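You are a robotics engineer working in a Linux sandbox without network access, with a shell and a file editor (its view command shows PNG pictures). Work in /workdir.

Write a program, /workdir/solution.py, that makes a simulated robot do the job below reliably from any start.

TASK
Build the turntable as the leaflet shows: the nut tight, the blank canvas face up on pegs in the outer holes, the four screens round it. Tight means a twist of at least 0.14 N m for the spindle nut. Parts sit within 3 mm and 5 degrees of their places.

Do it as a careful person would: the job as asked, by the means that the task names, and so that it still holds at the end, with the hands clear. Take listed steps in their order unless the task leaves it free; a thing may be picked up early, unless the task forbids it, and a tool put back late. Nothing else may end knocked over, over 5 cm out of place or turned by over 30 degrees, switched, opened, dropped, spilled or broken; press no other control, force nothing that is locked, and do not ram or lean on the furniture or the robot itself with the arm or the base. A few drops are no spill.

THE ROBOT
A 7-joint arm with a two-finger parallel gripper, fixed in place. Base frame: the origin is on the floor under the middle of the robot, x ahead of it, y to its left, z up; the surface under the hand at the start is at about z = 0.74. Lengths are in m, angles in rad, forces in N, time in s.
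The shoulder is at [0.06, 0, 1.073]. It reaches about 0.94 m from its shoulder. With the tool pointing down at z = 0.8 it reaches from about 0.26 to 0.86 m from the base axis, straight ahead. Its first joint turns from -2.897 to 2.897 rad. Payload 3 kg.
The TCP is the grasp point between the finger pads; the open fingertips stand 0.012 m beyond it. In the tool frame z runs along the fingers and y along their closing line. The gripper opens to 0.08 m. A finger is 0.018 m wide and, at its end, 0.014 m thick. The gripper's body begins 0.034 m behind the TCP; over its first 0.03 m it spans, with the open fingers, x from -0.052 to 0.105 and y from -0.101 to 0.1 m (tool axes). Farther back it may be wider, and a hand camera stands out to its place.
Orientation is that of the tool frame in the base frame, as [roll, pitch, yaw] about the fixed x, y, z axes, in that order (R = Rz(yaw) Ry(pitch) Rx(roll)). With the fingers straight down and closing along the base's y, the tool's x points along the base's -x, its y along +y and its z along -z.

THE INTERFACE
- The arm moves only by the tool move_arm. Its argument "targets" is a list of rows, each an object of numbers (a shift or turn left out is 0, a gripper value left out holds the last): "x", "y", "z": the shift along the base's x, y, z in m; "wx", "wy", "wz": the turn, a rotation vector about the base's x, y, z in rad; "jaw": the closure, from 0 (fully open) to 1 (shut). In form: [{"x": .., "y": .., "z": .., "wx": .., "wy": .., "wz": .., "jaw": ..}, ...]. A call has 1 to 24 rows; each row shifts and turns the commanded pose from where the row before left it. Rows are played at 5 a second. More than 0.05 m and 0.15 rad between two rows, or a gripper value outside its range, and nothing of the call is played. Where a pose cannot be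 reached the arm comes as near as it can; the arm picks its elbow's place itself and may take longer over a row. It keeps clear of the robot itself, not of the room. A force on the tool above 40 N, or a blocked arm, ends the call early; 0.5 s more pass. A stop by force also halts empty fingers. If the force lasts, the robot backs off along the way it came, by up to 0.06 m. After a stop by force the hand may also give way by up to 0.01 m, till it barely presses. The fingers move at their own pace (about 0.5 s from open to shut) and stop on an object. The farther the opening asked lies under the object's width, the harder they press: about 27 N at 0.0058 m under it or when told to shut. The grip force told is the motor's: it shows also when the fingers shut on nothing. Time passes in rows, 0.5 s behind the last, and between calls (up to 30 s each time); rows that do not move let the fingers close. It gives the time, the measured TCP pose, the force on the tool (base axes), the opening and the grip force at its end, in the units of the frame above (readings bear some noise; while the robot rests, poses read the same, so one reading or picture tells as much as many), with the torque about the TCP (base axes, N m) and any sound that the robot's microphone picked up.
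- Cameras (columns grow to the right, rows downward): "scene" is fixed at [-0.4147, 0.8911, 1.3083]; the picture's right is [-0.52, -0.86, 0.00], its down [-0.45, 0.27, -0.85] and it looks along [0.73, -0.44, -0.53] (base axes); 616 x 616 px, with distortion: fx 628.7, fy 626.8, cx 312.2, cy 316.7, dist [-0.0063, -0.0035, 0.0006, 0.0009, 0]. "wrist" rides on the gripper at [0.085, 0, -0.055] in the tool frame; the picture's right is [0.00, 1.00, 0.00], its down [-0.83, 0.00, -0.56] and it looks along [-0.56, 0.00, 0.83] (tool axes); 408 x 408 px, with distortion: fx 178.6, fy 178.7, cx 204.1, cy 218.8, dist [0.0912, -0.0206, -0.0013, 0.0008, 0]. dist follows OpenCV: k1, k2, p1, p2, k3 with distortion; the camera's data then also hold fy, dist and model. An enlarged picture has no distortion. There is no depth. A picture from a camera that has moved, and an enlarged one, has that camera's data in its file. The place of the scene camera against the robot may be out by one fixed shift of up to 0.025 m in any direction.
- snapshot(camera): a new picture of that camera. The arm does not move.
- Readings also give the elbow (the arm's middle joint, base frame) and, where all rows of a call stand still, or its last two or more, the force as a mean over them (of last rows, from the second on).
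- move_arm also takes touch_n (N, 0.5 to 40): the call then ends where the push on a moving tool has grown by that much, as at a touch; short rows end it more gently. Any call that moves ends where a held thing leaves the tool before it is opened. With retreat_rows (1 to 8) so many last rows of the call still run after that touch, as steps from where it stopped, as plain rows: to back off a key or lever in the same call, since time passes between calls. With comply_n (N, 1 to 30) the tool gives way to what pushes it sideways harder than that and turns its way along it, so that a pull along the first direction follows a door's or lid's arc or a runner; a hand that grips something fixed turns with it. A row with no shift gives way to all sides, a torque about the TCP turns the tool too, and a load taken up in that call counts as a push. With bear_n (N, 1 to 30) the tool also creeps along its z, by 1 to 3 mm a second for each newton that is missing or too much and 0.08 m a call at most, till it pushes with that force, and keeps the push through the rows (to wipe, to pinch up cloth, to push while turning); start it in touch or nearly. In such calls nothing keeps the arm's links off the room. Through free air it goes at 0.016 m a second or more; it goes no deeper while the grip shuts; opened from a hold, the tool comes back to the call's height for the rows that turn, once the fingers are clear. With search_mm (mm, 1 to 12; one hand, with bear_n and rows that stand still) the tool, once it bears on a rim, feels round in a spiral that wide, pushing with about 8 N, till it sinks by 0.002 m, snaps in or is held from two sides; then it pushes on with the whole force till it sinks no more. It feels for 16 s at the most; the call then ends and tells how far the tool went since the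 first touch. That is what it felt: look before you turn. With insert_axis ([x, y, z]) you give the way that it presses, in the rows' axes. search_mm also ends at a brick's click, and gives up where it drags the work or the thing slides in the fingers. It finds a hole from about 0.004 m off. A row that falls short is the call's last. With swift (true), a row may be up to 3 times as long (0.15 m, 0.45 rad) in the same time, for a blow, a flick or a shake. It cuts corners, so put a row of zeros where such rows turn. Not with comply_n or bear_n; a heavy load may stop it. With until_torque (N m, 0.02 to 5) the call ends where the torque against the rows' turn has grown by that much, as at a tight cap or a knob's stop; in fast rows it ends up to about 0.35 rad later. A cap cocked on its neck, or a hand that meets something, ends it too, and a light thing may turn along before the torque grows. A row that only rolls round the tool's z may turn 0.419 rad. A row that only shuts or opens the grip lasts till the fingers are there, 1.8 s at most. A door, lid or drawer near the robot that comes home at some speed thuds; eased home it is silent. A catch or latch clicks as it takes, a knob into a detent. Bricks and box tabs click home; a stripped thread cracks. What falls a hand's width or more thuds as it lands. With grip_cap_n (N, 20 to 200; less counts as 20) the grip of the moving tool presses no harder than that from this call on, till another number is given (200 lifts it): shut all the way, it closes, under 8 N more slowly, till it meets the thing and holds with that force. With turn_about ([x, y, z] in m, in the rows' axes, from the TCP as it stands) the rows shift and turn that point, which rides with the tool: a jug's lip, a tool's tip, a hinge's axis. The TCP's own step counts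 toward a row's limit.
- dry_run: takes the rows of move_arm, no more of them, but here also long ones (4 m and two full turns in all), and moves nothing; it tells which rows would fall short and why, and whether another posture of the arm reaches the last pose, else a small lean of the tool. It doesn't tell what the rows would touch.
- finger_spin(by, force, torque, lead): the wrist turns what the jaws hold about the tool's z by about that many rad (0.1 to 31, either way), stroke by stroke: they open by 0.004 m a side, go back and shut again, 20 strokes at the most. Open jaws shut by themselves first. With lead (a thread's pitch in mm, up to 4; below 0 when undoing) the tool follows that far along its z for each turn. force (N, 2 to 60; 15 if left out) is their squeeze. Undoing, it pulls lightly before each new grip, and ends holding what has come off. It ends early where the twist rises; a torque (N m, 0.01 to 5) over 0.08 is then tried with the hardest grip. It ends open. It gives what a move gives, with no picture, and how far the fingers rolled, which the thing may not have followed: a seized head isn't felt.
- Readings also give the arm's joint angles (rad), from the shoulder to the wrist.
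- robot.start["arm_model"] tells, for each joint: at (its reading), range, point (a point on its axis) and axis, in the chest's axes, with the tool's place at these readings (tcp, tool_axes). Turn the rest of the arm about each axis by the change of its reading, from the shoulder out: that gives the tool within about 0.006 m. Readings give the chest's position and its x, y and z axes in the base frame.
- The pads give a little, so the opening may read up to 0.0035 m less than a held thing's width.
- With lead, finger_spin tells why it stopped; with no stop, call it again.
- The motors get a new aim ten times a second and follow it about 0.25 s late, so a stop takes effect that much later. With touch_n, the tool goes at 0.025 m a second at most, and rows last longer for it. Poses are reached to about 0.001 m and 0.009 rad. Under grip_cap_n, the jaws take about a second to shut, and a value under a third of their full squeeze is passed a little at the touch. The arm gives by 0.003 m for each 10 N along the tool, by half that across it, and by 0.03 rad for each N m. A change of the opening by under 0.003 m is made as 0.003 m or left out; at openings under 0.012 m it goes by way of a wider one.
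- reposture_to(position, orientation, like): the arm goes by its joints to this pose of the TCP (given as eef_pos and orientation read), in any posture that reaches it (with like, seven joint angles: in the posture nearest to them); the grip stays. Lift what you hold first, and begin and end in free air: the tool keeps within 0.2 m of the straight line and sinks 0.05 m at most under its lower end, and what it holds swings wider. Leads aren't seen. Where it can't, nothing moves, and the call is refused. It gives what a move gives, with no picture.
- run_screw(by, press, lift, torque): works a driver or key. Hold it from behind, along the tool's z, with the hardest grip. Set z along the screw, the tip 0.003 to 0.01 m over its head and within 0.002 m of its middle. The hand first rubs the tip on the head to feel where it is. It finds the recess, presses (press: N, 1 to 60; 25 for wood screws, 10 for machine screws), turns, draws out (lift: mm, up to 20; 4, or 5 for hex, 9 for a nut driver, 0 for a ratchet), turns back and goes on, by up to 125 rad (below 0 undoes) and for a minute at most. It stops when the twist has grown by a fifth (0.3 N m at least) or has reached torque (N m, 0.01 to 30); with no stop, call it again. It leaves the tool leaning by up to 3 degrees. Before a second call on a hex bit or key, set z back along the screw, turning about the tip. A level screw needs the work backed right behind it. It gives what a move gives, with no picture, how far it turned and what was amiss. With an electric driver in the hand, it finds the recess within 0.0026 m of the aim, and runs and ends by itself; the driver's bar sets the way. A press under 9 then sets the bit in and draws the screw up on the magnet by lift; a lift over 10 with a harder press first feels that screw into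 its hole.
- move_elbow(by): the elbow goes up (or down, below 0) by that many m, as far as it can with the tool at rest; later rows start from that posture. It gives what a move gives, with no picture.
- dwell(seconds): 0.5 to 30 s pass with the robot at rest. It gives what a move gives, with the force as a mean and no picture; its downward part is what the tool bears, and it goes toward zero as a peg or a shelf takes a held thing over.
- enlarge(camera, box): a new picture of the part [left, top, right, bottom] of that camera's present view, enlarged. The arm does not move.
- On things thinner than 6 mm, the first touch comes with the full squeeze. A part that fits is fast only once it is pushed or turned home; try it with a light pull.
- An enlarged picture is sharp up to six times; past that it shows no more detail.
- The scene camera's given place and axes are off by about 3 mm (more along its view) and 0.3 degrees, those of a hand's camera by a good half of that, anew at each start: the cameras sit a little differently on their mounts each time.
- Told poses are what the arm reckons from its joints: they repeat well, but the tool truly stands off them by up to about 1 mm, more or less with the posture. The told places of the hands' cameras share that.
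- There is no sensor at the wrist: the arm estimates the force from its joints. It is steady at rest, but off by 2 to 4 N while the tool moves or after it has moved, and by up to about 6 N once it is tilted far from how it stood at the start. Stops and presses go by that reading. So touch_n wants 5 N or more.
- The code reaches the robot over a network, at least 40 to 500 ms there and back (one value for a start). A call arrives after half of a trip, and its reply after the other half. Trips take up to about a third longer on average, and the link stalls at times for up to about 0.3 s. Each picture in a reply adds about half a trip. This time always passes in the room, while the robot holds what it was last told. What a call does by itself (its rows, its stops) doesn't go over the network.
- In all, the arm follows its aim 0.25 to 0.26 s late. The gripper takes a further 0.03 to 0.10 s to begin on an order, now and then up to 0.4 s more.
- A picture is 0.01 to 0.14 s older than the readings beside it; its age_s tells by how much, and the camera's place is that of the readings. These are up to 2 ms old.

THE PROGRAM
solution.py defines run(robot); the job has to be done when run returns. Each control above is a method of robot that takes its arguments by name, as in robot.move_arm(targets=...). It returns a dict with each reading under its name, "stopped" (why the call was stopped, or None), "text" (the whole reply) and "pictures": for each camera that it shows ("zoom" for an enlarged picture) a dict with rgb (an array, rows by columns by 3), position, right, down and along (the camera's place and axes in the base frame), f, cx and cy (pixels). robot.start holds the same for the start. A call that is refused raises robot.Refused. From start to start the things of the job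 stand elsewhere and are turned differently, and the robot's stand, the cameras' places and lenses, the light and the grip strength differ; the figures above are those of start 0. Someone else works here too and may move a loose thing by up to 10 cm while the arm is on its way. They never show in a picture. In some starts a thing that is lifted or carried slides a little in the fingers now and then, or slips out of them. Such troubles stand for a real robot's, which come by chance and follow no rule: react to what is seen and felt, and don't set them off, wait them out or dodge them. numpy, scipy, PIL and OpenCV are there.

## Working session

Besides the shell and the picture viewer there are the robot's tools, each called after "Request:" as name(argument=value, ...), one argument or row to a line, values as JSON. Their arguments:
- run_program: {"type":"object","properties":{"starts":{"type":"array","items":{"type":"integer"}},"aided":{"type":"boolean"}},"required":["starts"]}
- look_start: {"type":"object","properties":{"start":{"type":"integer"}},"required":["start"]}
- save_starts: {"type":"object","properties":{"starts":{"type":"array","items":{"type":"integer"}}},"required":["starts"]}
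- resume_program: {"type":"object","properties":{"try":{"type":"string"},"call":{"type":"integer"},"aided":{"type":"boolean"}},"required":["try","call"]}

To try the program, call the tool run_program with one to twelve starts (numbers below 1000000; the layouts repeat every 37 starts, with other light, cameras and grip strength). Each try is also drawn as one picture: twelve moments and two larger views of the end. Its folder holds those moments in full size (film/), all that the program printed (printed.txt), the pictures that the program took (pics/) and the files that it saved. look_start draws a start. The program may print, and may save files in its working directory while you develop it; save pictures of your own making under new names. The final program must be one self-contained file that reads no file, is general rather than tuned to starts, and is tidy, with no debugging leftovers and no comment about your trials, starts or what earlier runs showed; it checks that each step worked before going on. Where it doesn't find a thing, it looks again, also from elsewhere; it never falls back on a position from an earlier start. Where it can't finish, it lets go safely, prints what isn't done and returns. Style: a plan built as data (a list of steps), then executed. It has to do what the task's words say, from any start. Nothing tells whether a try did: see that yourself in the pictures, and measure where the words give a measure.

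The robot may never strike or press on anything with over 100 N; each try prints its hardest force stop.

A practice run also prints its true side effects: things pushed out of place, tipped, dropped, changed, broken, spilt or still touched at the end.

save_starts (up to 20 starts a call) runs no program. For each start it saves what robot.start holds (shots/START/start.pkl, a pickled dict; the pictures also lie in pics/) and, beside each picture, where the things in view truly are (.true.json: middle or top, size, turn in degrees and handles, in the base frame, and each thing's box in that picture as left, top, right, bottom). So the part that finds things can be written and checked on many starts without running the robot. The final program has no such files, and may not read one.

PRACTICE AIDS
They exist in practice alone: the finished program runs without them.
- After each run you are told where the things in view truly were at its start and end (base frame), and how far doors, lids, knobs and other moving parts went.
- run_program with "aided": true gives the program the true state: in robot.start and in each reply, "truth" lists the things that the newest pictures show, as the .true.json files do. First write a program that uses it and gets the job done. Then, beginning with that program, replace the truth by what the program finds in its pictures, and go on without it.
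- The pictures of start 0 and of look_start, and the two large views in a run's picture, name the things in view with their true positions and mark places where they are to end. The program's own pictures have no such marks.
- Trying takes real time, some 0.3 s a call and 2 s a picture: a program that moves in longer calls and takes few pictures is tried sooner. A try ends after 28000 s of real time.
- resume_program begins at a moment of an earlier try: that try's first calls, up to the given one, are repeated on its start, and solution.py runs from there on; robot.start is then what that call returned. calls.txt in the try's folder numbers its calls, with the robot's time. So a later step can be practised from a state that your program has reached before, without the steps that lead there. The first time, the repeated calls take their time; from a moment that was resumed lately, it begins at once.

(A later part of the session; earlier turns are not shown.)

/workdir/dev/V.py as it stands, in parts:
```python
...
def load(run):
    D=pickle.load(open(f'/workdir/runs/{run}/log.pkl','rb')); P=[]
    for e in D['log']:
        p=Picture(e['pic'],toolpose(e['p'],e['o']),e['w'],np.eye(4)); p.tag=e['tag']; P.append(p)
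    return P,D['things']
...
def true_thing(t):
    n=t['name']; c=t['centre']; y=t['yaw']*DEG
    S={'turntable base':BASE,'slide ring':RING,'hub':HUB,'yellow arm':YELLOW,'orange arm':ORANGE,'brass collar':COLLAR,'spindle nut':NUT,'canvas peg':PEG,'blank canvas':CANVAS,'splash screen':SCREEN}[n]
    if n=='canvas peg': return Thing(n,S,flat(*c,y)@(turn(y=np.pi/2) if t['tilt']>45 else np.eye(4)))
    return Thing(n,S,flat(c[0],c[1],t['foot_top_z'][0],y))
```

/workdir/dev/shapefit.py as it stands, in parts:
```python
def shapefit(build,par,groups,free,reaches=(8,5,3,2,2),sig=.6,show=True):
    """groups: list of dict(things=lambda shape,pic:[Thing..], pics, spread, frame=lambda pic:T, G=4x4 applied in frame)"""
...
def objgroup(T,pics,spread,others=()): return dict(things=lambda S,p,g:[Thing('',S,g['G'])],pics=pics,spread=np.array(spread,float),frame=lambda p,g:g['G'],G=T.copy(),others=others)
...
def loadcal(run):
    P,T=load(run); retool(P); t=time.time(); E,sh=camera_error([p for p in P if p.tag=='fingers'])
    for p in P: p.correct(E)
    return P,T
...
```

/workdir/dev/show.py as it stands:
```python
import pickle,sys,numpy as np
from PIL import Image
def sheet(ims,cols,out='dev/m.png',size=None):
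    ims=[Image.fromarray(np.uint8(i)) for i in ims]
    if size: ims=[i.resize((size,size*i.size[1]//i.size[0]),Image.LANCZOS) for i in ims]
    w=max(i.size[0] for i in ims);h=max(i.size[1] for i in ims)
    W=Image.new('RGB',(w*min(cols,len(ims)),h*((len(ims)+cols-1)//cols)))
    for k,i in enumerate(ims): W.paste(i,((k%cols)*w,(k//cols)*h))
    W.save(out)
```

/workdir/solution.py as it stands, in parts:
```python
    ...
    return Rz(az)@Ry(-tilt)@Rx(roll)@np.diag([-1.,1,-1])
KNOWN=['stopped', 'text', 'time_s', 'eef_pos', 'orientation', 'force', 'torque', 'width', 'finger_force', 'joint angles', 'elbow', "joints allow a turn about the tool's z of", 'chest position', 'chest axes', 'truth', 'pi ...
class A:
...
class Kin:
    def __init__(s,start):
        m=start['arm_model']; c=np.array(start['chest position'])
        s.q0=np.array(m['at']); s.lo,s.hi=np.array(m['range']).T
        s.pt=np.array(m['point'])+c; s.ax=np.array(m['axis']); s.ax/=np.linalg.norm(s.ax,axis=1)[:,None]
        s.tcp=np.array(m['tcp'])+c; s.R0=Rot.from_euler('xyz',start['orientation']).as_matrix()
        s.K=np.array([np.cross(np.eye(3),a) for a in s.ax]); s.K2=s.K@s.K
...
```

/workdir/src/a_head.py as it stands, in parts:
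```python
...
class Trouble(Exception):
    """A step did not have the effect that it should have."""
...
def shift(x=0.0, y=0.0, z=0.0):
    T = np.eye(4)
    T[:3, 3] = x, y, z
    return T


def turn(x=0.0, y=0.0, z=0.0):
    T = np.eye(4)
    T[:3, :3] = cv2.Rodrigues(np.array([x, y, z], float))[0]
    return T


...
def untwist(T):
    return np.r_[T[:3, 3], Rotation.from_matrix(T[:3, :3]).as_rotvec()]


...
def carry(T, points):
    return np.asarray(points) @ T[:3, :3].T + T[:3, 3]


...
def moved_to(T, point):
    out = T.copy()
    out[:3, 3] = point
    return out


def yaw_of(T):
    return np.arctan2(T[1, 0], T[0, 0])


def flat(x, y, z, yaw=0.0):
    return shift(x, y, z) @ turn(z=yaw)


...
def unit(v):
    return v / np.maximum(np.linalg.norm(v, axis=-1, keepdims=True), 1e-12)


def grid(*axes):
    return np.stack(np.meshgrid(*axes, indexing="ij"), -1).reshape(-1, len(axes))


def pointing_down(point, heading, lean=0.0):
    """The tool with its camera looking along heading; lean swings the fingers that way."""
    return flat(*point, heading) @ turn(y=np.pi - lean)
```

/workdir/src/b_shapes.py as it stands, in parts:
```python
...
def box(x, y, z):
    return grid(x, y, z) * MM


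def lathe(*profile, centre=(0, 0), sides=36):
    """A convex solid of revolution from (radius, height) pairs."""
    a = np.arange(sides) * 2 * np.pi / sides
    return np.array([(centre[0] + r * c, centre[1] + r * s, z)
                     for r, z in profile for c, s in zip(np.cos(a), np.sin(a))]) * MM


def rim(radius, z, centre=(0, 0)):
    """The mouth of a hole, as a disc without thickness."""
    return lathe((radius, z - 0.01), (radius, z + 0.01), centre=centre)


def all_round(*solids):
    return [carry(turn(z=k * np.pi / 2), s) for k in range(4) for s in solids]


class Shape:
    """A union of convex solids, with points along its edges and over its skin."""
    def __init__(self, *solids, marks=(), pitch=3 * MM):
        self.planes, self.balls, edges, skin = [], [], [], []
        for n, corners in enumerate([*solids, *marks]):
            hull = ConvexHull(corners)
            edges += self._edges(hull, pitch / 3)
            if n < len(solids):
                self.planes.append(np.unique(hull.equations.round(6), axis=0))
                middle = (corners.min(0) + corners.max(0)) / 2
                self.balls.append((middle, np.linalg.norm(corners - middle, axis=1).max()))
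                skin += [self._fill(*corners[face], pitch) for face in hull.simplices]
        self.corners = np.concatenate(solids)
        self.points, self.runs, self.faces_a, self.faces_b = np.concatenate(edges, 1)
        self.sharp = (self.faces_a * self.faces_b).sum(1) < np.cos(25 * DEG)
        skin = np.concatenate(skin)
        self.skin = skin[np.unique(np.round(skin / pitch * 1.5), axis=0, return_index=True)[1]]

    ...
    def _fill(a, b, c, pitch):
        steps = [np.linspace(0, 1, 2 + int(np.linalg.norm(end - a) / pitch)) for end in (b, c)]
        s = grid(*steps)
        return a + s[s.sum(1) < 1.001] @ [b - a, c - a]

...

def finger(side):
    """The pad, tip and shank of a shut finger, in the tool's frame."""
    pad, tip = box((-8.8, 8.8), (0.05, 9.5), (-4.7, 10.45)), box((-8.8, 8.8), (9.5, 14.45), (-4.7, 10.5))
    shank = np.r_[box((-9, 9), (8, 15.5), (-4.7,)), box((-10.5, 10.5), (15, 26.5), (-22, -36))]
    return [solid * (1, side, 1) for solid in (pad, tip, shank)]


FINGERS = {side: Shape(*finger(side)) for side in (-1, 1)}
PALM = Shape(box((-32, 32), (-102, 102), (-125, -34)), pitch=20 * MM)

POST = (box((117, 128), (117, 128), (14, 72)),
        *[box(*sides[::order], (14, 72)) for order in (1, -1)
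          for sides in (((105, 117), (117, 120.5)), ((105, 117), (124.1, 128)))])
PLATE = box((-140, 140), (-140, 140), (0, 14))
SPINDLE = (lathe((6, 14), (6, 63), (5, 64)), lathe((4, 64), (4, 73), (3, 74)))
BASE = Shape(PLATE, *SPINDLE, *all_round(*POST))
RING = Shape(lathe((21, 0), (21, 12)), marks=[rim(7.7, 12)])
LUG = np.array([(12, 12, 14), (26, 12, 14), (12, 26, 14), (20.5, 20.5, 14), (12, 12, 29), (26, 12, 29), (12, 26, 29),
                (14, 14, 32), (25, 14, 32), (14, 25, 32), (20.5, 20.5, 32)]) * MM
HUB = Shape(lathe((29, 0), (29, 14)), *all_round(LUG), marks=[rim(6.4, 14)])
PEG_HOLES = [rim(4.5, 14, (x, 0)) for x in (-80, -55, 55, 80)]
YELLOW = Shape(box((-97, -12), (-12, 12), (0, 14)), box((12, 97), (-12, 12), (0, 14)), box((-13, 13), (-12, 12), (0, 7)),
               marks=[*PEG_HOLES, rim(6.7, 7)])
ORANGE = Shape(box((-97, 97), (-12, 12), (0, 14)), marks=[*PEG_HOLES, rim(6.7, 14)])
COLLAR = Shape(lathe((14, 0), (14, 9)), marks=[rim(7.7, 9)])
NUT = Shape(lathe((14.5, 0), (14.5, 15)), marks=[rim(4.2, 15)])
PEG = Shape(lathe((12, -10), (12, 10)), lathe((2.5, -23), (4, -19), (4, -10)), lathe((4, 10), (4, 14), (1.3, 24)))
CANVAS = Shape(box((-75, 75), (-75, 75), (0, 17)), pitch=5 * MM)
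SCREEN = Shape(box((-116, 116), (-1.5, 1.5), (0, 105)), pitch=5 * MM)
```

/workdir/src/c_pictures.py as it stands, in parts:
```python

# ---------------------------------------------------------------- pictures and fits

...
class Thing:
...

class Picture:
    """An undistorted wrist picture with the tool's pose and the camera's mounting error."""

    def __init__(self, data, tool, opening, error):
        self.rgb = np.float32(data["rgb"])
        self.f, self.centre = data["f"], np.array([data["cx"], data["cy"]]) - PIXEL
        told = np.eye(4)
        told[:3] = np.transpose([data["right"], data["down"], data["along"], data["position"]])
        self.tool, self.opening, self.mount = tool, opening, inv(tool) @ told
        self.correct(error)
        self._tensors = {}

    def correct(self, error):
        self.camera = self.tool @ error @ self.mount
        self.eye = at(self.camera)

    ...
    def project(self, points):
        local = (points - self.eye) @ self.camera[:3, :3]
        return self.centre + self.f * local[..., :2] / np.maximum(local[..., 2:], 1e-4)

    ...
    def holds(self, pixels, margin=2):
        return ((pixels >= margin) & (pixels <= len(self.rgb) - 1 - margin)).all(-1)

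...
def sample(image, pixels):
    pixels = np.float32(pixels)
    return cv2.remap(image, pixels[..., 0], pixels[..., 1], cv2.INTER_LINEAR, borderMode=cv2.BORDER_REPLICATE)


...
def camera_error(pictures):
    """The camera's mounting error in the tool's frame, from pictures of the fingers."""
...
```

View /workdir/dev/m.png

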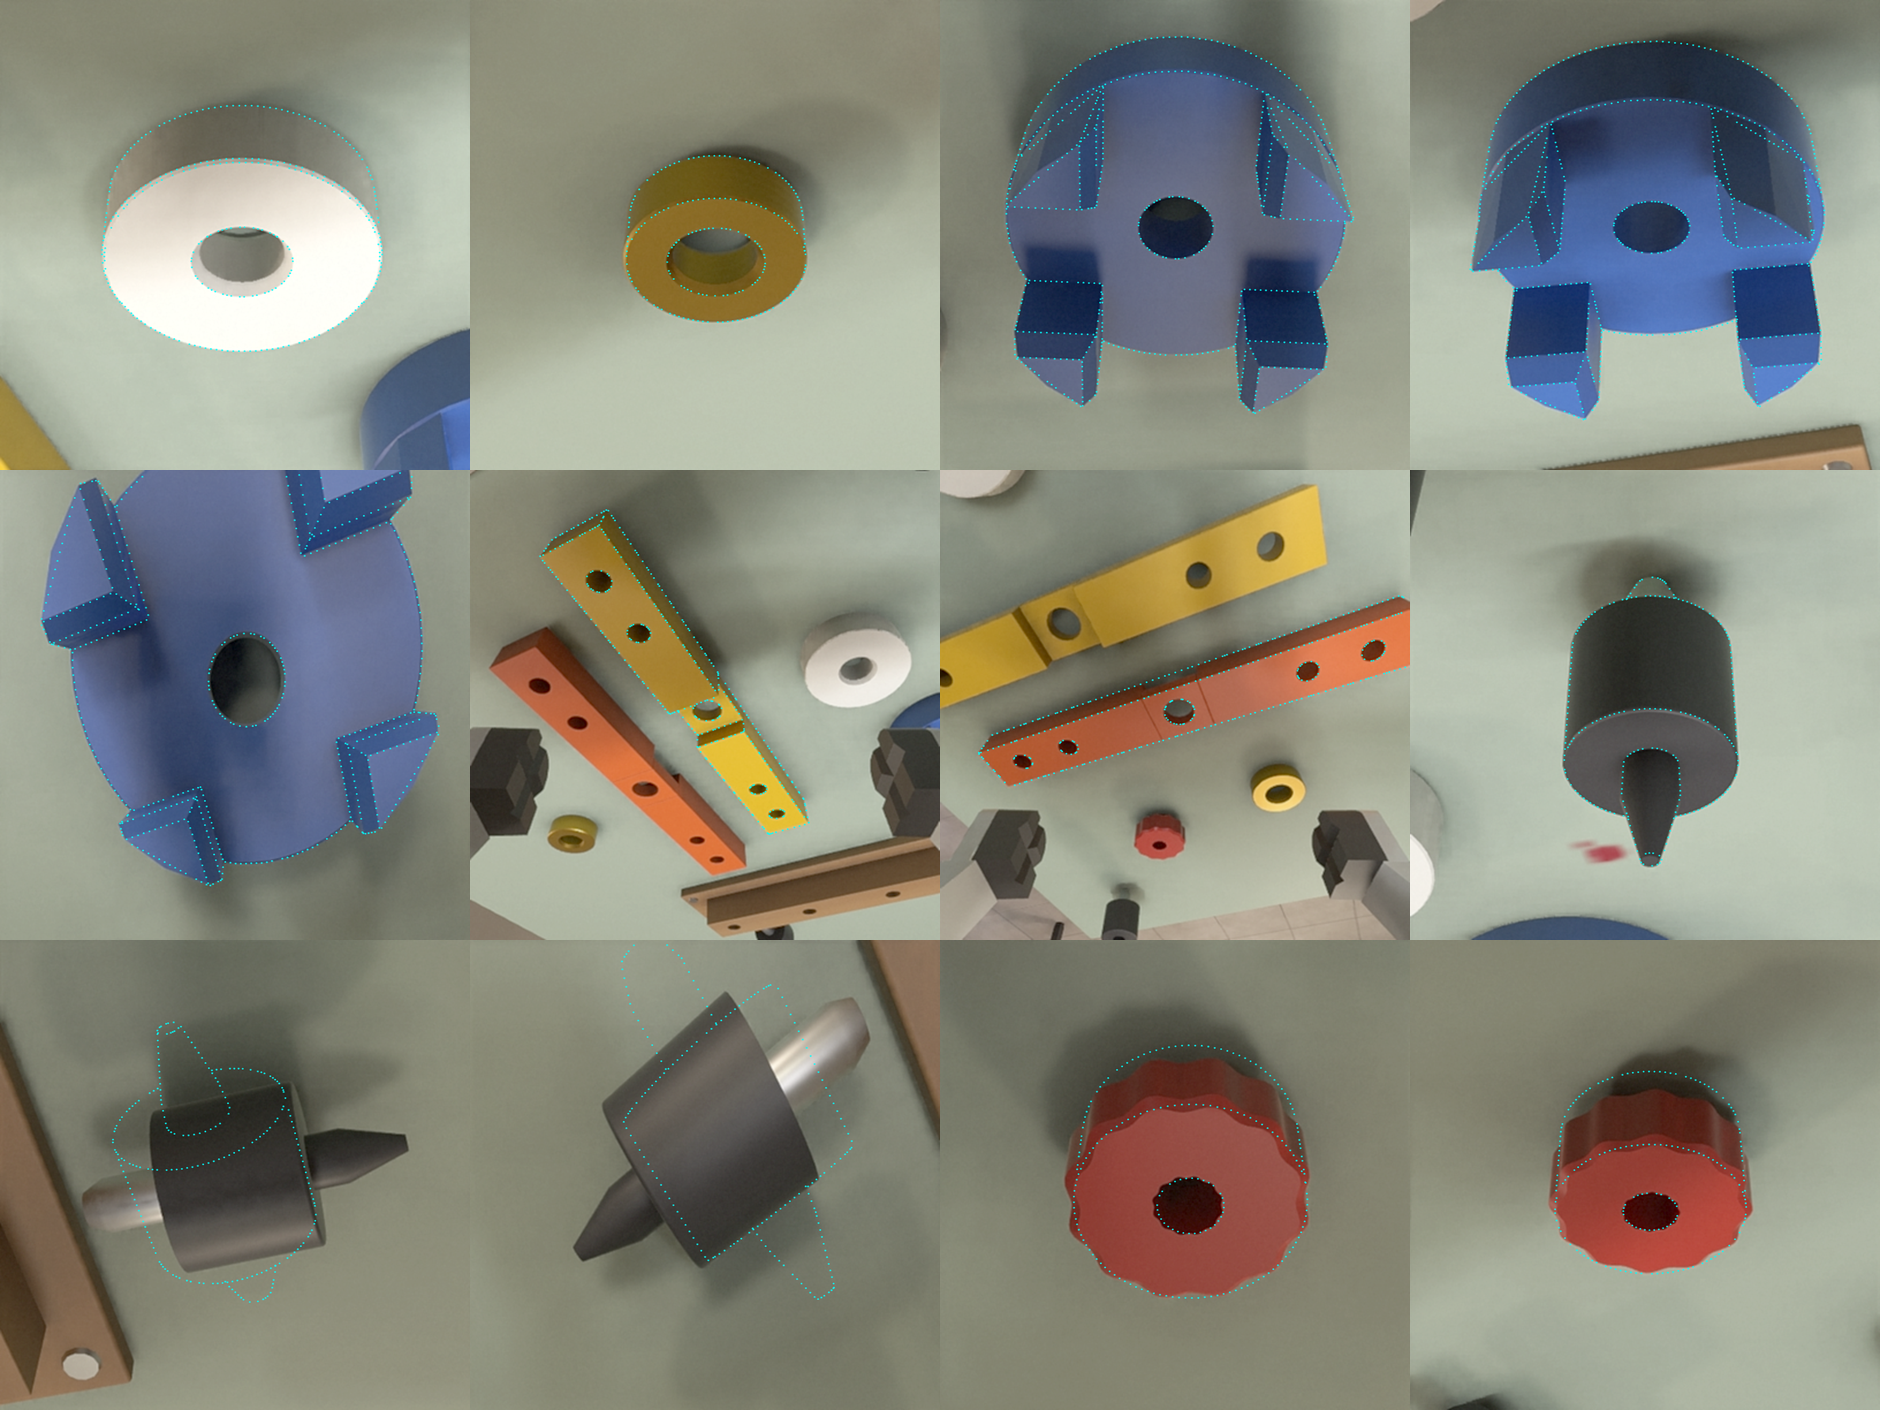

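```bash
cd /workdir; cat > dev/t6.py <<'E'
exec(open('/workdir/dev/V.py').read()); exec(open('/workdir/dev/shapefit.py').read())
P,T=loadcal('015_start0'); TH=[true_thing(t) for t in T]
peg=lambda R,z0,z1,p0,r0,p1,r1,c0,cz,cr,tz,tr:Shape(lathe((R,z0),(R,z1)),lathe((r0,p0),(r1,p1),(r1,z0)),lathe((c0,z1),(cr,cz),(tr,tz)))
pp=dict(R=12,z0=-10,z1=10,p0=-23,r0=2.5,p1=-19,r1=4,c0=4,cz=14,cr=4,tz=24,tr=1.3)
best=[]
pics=[p for p in P if p.tag=='part8']
for a in (90,-90):
    t=Thing('',peg(**pp),flat(*T[8]['centre'],(T[8]['yaw']+a)*DEG)@turn(y=np.pi/2)); t.pose[2,3]-=.001
    best.append((fit(t,pics,[.002,.002,.002,.01,.01,.1],reaches=(14,10,6,4,3,2)),a,t))
print([b[:2] for b in best]); t=max(best,key=lambda b:b[0])[2]
G=[objgroup(t.pose,pics,(.002,.002,.002,.03,.03,1e-5))]
for j in (6,7,9):
    q=[p for p in P if p.tag==f'part{j}']; t=TH[j]; t.pose[2,3]-=.001
    if fit(t,q,[.002,.002,.002,0,0,0],reaches=(14,10,6,4,3,2))>.4: G.append(objgroup(t.pose,q,(.002,.002,.002,1e-5,1e-5,1e-5)))
shapefit(peg,pp,G,[k for k in pp if k!='z1'],reaches=(5,4,3,2,2)); print([at(g['G']) for g in G])
ims=[]
for s in (0,3,5,20):
    P,T=loadcal(f'014_start{s}'); c=true_thing([t for t in T if t['name']=='blank canvas'][0]); F=flat(*at(c.pose)[:2],0,yaw_of(c.pose)+np.pi/2)
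    zz=[]
    for t in T:
        if 'arm' in t['name']:
            x=true_thing(t); fit(x,[p for p in P if p.tag=='close '+t['name']],[.002,.002,.002,0,0,.03]); zz.append(x.pose[2,3])
    b=true_thing(T[0]); print(s,np.array(zz))
    if s in(0,20):
      for tag in ('survey0','survey2'):
        g=grid(np.arange(.6,-.25,-.001),np.arange(.35,-.85,-.001)); X=carry(F,np.c_[g,np.full(len(g),.74)]).reshape(850,1200,3); im=np.zeros((850,1200,3))
        for p in P:
            if p.tag==tag: u=p.project(X); m=p.holds(u,0); im[m]=sample(p.rgb,u)[m]; e=carry(inv(F),p.eye)
        im[::100,::4]=255; im[::4,50::100]=255; ims.append(im); print(tag,e)
sheet(ims,2,size=960)
E
python3 dev/t6.py
```

```text
[(np.float32(0.5226815), 90), (np.float32(0.58846736), -90)]
{'R': 11.95, 'z0': -9.83, 'z1': 10.0, 'p0': -22.9, 'r0': 2.56, 'p1': -19.48, 'r1': 4.07, 'c0': 3.84, 'cz': 14.39, 'cr': 4.02, 'tz': 24.22, 'tr': 1.25} share 0.65 rms 0.69
[array([0.7352, 0.2665, 0.7508]), array([0.3993, 0.2144, 0.7622]), array([0.3896, 0.1587, 0.7619])]
0 [0.7388 0.7386]
survey0 [-0.1071  0.0157  1.2487]
survey2 [-0.1073 -0.6326  1.2485]
3 [0.7396 0.739 ]
5 [0.7391 0.7388]
20 [0.7386 0.7385]
survey0 [-0.1627 -0.0034  1.2473]
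survey2 [-0.1628 -0.6522  1.2473]
```

View /workdir/dev/m.png

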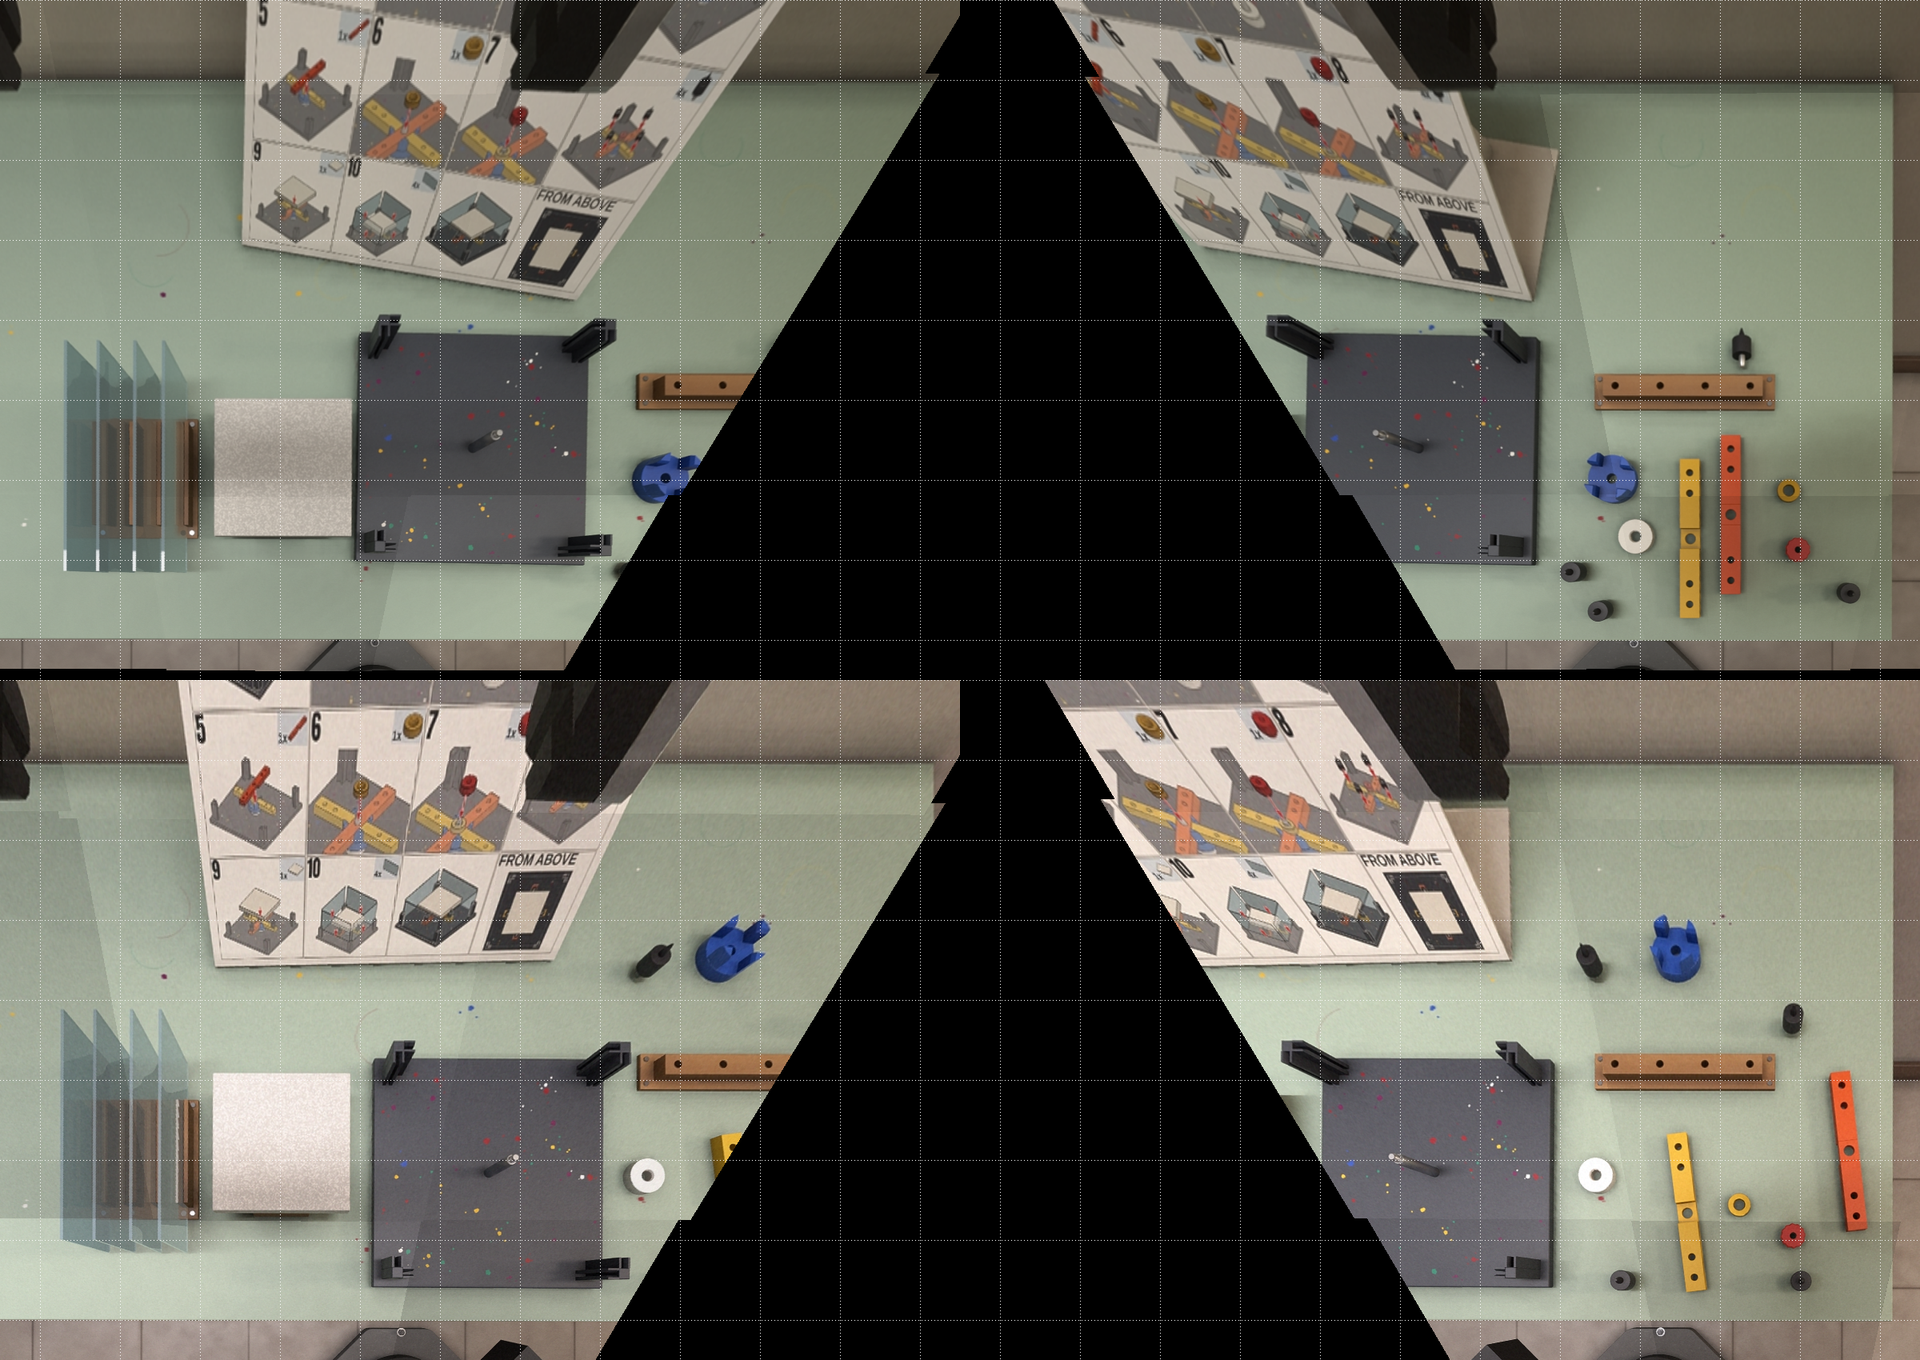

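```bash
cd /workdir; python3 - <<'E'
s=open('src/b_shapes.py').read()
a=s.index('def finger(')
s=s[:a]+'''def finger(side):
    """The pad, tip and shank of a shut finger as the camera sees them, in the tool's frame."""
    pad, tip = box((-8.8, 8.8), (0.05, 9.5), (-5.7, 9.45)), box((-8.8, 8.8), (9.5, 14.45), (-5.7, 9.5))
    shank = np.r_[box((-9, 9), (8, 15.5), (-5.7,)), box((-10.5, 10.5), (15, 26.5), (-23, -36))]
    return [solid * (1, side, 1) for solid in (pad, tip, shank)]


def post():
    """A corner post of the base: its core and the flared walls of its two slots."""
    walls = [np.r_[box((106.2, 118.2), (back, slot), (14, 59.3)), box((106.2, 118.2), (back, mouth), (64,))]
             for back, slot, mouth in ((118.2, 122.25, 120.4), (130.15, 126.1, 128.05))]
    return [box((118.3, 129.9), (118.3, 129.9), (14, 63.8)), *walls, *[wall[:, [1, 0, 2]] for wall in walls]]


def lug():
    foot = [(12.5, 12.5), (26, 12.5), (12.5, 26), (20.3, 20.3)]
    top = [(14.5, 14.5), (25, 14.5), (14.5, 25), (20.3, 20.3)]
    return np.array([(*p, z) for ring, z in ((foot, 14), (foot, 28), (top, 32)) for p in ring]) * MM


def bar(notch):
    """An arm of the cross, with the heights between which its middle is solid."""
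    halves = [box(ends, (-11.9, 11.9), (0, 14)) for ends in ((-97, -12.5), (12.5, 97))]
    holes = [rim(4.35, 14, (x, 0)) for x in (-80, -55, 55, 80)]
    return Shape(*halves, box((-12.5, 12.5), (-11.9, 11.9), notch), marks=[*holes, rim(6.55, notch[1])])


FINGERS = {side: Shape(*finger(side)) for side in (-1, 1)}
PALM = Shape(box((-32, 32), (-102, 102), (-125, -34)), pitch=20 * MM)
SPINDLE = Shape(lathe((6, 14), (6, 61.5), (5.1, 64)), lathe((4, 64), (4, 69.5), (3, 72)))
BASE = Shape(box((-140, 140), (-140, 140), (1, 13)), *all_round(*post()))
RING = Shape(lathe((20.9, 0), (20.9, 12)), marks=[rim(7.6, 12)])
HUB = Shape(lathe((28.9, 0), (28.9, 14)), *all_round(lug()), marks=[rim(6.4, 14)])
YELLOW, ORANGE = bar((0, 7)), bar((7, 14))
COLLAR = Shape(lathe((13.8, 0), (13.8, 9)), marks=[rim(7.5, 9)])
NUT = Shape(lathe((14.4, 3), (14.4, 15)), lathe((8, 0), (8, 3)), marks=[rim(4.1, 15)])
PEG = Shape(lathe((11.95, -9.9), (11.95, 10)), lathe((2.55, -23), (4.05, -19.5), (4.05, -9.9)),
            lathe((4, 10), (4, 14.4), (1.25, 24.2)))
CANVAS = Shape(box((-75, 75), (-75, 75), (0, 17)))
SCREEN = Shape(box((-116, 116), (-1.5, 1.5), (0, 105)))
HOLDER = Shape(box((-111, 111), (-21, 21), (0, 4)), box((-97, 97), (-12, 12), (4, 22)))
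'''
s=s.replace('''                skin += [self._fill(*corners[face], pitch) for face in hull.simplices]''','''                skin += [self._fill(*corners[face], max(pitch, hull.area ** 0.5 / 40)) for face in hull.simplices]''')
s=s.replace('''        skin = np.concatenate(skin)
        self.skin = skin[np.unique(np.round(skin / pitch * 1.5), axis=0, return_index=True)[1]]''','''        skin = np.concatenate([self.points[self.sharp], *skin])
        self.skin = skin[np.unique(np.round(skin / pitch * 1.2), axis=0, return_index=True)[1]]''')
open('src/b_shapes.py','w').write(s)
s=open('src/c_pictures.py').read()
a=s.index('    def __init__(self, data, tool'); b=s.index('    def correct(')
s=s[:a]+'''    def __init__(self, data, mount, opening, error):
        self.rgb = np.float32(data["rgb"])
        self.f, self.centre = data["f"], np.array([data["cx"], data["cy"]]) - 0.5
        self.tool, self.mount, self.opening = camera_pose(data) @ inv(mount), mount, opening
        self.correct(error)
        self._tensors = {}

'''+s[b:]
s=s.replace('''class Picture:''','''def camera_pose(data):
    T = np.eye(4)
    T[:3] = np.transpose([data["right"], data["down"], data["along"], data["position"]])
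    T[:3, :3] = Rotation.from_matrix(T[:3, :3]).as_matrix()
    return T


class Picture:''')
open('src/c_pictures.py','w').write(s)
E
cat > src/e_arm.py <<'E'


# ---------------------------------------------------------------- the arm

class Chain:
    """The arm's kinematics, for many postures at a time."""

    def __init__(self, start):
        model, chest = start["arm_model"], np.eye(4)
        chest[:3] = np.transpose([*start["chest axes"], start["chest position"]])
        self.zero, (self.low, self.high) = np.array(model["at"]), np.transpose(model["range"])
        self.points, self.axes = carry(chest, model["point"]), unit(model["axis"] @ chest[:3, :3].T)
        self.home = moved_to(tool_pose(start), carry(chest, model["tcp"]))
        self.skew = np.array([np.cross(np.eye(3), axis) for axis in self.axes])
        self.shoulder = self.points[0]

    def forward(self, q):
        """The tool's poses, and a point and the axis of each joint."""
        angle = (np.atleast_2d(q) - self.zero)[..., None, None]
        links = np.tile(np.eye(4), (len(angle), 7, 1, 1))
        links[..., :3, :3] += np.sin(angle) * self.skew + (1 - np.cos(angle)) * (self.skew @ self.skew)
        links[..., :3, 3] = self.points - (links[..., :3, :3] @ self.points[..., None])[..., 0]
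        for k in range(1, 7):
            links[:, k] = links[:, k - 1] @ links[:, k]
        points = (links[..., :3, :3] @ self.points[..., None])[..., 0] + links[..., :3, 3]
        return links[:, -1] @ self.home, points, (links[..., :3, :3] @ self.axes[..., None])[..., 0]

    def strain(self, q):
        """Grows near the joints' limits, with the arm stretched and with the elbow swung out."""
        off = (2 * q - self.low - self.high) / (self.high - self.low)
        return (off ** 8).sum(-1) * 2 + 0.25 * q[..., 2] ** 2 + 3 * np.maximum(0.95 - q[..., 3], 0) ** 2

    def solve(self, targets, seeds, rounds=40, relax=True):
        """Postures that reach the targets, found from the seeds; rows of NaN where there is none."""
        q = np.array(seeds, float, ndmin=2)
        targets = np.broadcast_to(targets, (len(q), 4, 4))
        for k in range(rounds):
            tool, points, axes = self.forward(q)
            wrong = Rotation.from_matrix(targets[:, :3, :3] @ tool[:, :3, :3].transpose(0, 2, 1)).as_rotvec()
            error = np.c_[targets[:, :3, 3] - tool[:, :3, 3], 0.3 * wrong]
            ways = np.concatenate([np.cross(axes, tool[:, None, :3, 3] - points), 0.3 * axes], 2)
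            back = ways @ np.linalg.inv(ways.transpose(0, 2, 1) @ ways + 2e-4 * np.eye(6))
            step = (back @ error[..., None])[..., 0]
            if relax and k < rounds - 8:
                ease = np.clip((self.strain(q)[:, None] - self.strain(q[:, None] + 0.01 * np.eye(7))) * 25, -0.2, 0.2)
                step += ease - (back @ (ease[:, None] @ ways).transpose(0, 2, 1))[..., 0]
            step *= np.minimum(1, 0.4 / (np.abs(step).max(1, keepdims=True) + 1e-9))
            q = np.clip(q + step, self.low + 0.07, self.high - 0.07)
        q[(np.linalg.norm(error, axis=1) > 0.5 * MM) | (q[:, 3] < 0.6)] = np.nan
        return q

    def postures(self, target, near):
        """The different postures that reach the target, the easiest first."""
        wrist = carry(target, (0, 0, -0.2)) - self.shoulder
        facing = np.arctan2(wrist[1], wrist[0])
        seeds = [(facing, 0.3, 0, 1.9, roll, 1.3, spin) for roll in (-1.6, 0, 1.6) for spin in (-2.9, -0.8, 1.3)]
        q = self.solve(target, [near, *seeds])
        q = q[~np.isnan(q[:, 0]) & (np.abs(q[:, 2]) < 1.3)]
        q = q[np.argsort(self.strain(q) + 0.03 * np.abs(q - near).sum(1))]
        return [a for k, a in enumerate(q) if all(np.abs(a - b).max() > 0.6 for b in q[:k])]


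def tool_pose(reply):
    T = shift(*reply["eef_pos"])
    T[:3, :3] = Rotation.from_euler("xyz", reply["orientation"]).as_matrix()
    return T


class Arm:
    """Moves and pictures; every move starts from the measured pose."""

    def __init__(self, robot):
        self.robot, self.chain, self.reply = robot, Chain(robot.start), robot.start
        self.tool = tool_pose(robot.start)
        self.lens = robot.snapshot(camera="wrist")["pictures"]["wrist"]
        self.mount, self.error = inv(self.tool) @ camera_pose(self.lens), np.eye(4)

    @property
    def joints(self):
        return np.array(self.reply["joint angles"])

    @property
    def width(self):
        return self.reply["width"]

    def note(self, reply):
        self.reply, self.tool = reply, tool_pose(reply)
        return reply["stopped"]

    def play(self, rows, **options):
        """Plays rows; tells why they were cut short, if they were."""
        for first in range(0, len(rows), 24):
            stopped = self.note(self.robot.move_arm(targets=rows[first:first + 24], **options))
            if stopped:
                return stopped
        return None

    def rows(self, poses, speed):
        """Rows that lead from the present pose through the poses, in straight lines."""
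        rows = []
        for a, b in zip([self.tool, *poses], poses):
            step = np.r_[at(b) - at(a), untwist(b @ inv(a))[3:]]
            count = 1 + int(max(np.linalg.norm(step[:3]), np.linalg.norm(step[3:]) / 3) * 5 / speed)
            rows += [dict(zip(("x", "y", "z", "wx", "wy", "wz"), (step / count).tolist())) for _ in range(count)]
        return rows

    def move(self, *poses, speed=0.12, **options):
        return self.play(self.rows(poses, speed), **options)

    def settle(self, target, within=0.35 * MM):
        """Moves to the target and takes out what the joints' friction leaves."""
        for attempt in range(4):
            off = untwist(inv(target) @ self.tool)
            if np.linalg.norm(off[:3]) < within and np.linalg.norm(off[3:]) < 0.008:
                break
            if self.move(target):
                raise Trouble("the hand was stopped on its way")

    def swing(self, posture):
        """Goes to the posture along a straight line in the joints' space."""
        start = self.joints
        for share in np.linspace(0, 1, 2 + int(np.abs(posture - start).max() / 1.2))[1:]:
            q = start + share * (posture - start)
            T = self.chain.forward(q)[0][0]
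            try:
                stopped = self.note(self.robot.reposture_to(
                    position=at(T).tolist(), orientation=Rotation.from_matrix(T[:3, :3]).as_euler("xyz").tolist(),
                    like=q.tolist()))
            except self.robot.Refused:
                between = self.chain.forward(np.linspace(self.joints, q, 9)[1:])[0]
                stopped = self.move(*between, speed=0.2)
            if stopped:
                raise Trouble("the arm was stopped on its way: " + stopped)

    def jaws(self, opening, **options):
        self.play([{"jaw": float(np.clip(1 - opening / 0.08, 0, 1))}] * 2, **options)

    def crop(self, middle, size):
        """An enlarged picture of a square of the wrist camera's view."""
        full = len(self.lens["rgb"])
        size = int(np.clip(size, full / 6, full))
        left, top = np.clip(np.subtract(middle, size / 2), 0, full - size).astype(int).tolist()
        reply = self.robot.enlarge(camera="wrist", box=[left, top, left + size, top + size])
        picture = Picture(reply["pictures"]["zoom"], self.mount, self.width, self.error)
        self.tool = picture.tool
        return picture

    def picture(self, points, margin=8 * MM):
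        """A picture, enlarged as far as it still shows the points."""
        local = carry(inv(self.tool @ self.error @ self.mount), (np.reshape(points, (-1, 1, 3))
                      + margin * np.r_[np.eye(3), -np.eye(3)]).reshape(-1, 3))
        rays = np.clip(local[:, :2] / np.maximum(local[:, 2:], 1e-3), -1.3, 1.3)
        squared = (rays ** 2).sum(1, keepdims=True)
        bend = 1 + self.lens["dist"][0] * squared + self.lens["dist"][1] * squared ** 2
        pixels = np.clip(self.lens["f"] * rays * bend + (self.lens["cx"], self.lens["cy"]), 0, len(self.lens["rgb"]))
        return self.crop((pixels.min(0) + pixels.max(0)) / 2, np.ptp(pixels, axis=0).max())

    def finger_pictures(self):
        pictures = []
        for opening in (0.03, 0.08):
            self.jaws(opening)
            self.play([{}])
            pictures += [self.picture(carry(self.tool, (0, side * (opening / 2 + 0.006), 0.002)), 0.02) for side in (-1, 1)]
        return pictures

    def tiles(self):
        """Enlarged pictures that together show all in front of the fingers."""
        third = len(self.lens["rgb"]) / 3
        return [self.crop(middle, third) for middle in grid((0.5, 1.5, 2.5), (0.5, 1.4)) * third]
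E
cat > dev/hook.py <<'E'


# ---- development hook
import pickle, time, traceback
LOG = []
_crop = Arm.crop
def _logged(self, middle, size):
    p = _crop(self, middle, size); p.n = len(LOG)
    LOG.append(dict(rgb=cv2.imencode('.png', np.uint8(p.rgb))[1], f=p.f, centre=p.centre, tool=p.tool, mount=p.mount, opening=p.opening, error=self.error, q=self.joints, tag=TAG[0]))
    return p
TAG = ['']
EXTRA = {}
Arm.crop = _logged
_run = run
def run(robot):
    np.set_printoptions(precision=4, suppress=True, linewidth=170)
    try: _run(robot)
    finally: pickle.dump(dict(log=LOG, **EXTRA), open('log.pkl', 'wb'))
E
cat > dev/e9.py <<'E'

def run(robot):
    arm=Arm(robot)
    for k,az in enumerate((85,45,5,-35)):
        T=pointing_down(carry(turn(z=az*DEG),(.45,0,1.195))+(.06,0,0),az*DEG)
        arm.swing(arm.chain.postures(T,arm.joints)[0]); arm.play([{}])
        TAG[0]='fingers'
        if k==1: arm.error,sh=camera_error(arm.finger_pictures()); print(untwist(arm.error)*1e3,sh)
        if k==0: arm.jaws(.08)
        TAG[0]=f'survey{k}'; arm.tiles()
E
cat src/[a-y]_*.py dev/e9.py dev/hook.py > solution.py; python3 -c "
import pickle,time
exec(open('solution.py').read())
c=Chain(pickle.load(open('shots/20/start.pkl','rb')))
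for az in (85,-35):
    t=time.time(); print(np.round(c.postures(pointing_down(carry(turn(z=az*DEG),(.45,0,1.195))+(.06,0,0),az*DEG),c.zero),2),time.time()-t)
print([len(s.skin) for s in (BASE,HUB,PEG,YELLOW,SCREEN,CANVAS,HOLDER)])"
```

```text
[[ 1.41 -0.35  0.06  2.12  0.02  1.37 -0.02]] 0.0077245235443115234
[[-0.6  -0.35 -0.01  2.12 -0.    1.37  0.  ]
 [ 0.13 -0.44 -0.61  2.12 -0.25  1.4   0.22]] 0.00746917724609375
[8360, 1680, 516, 2316, 3202, 2784, 3884]
```

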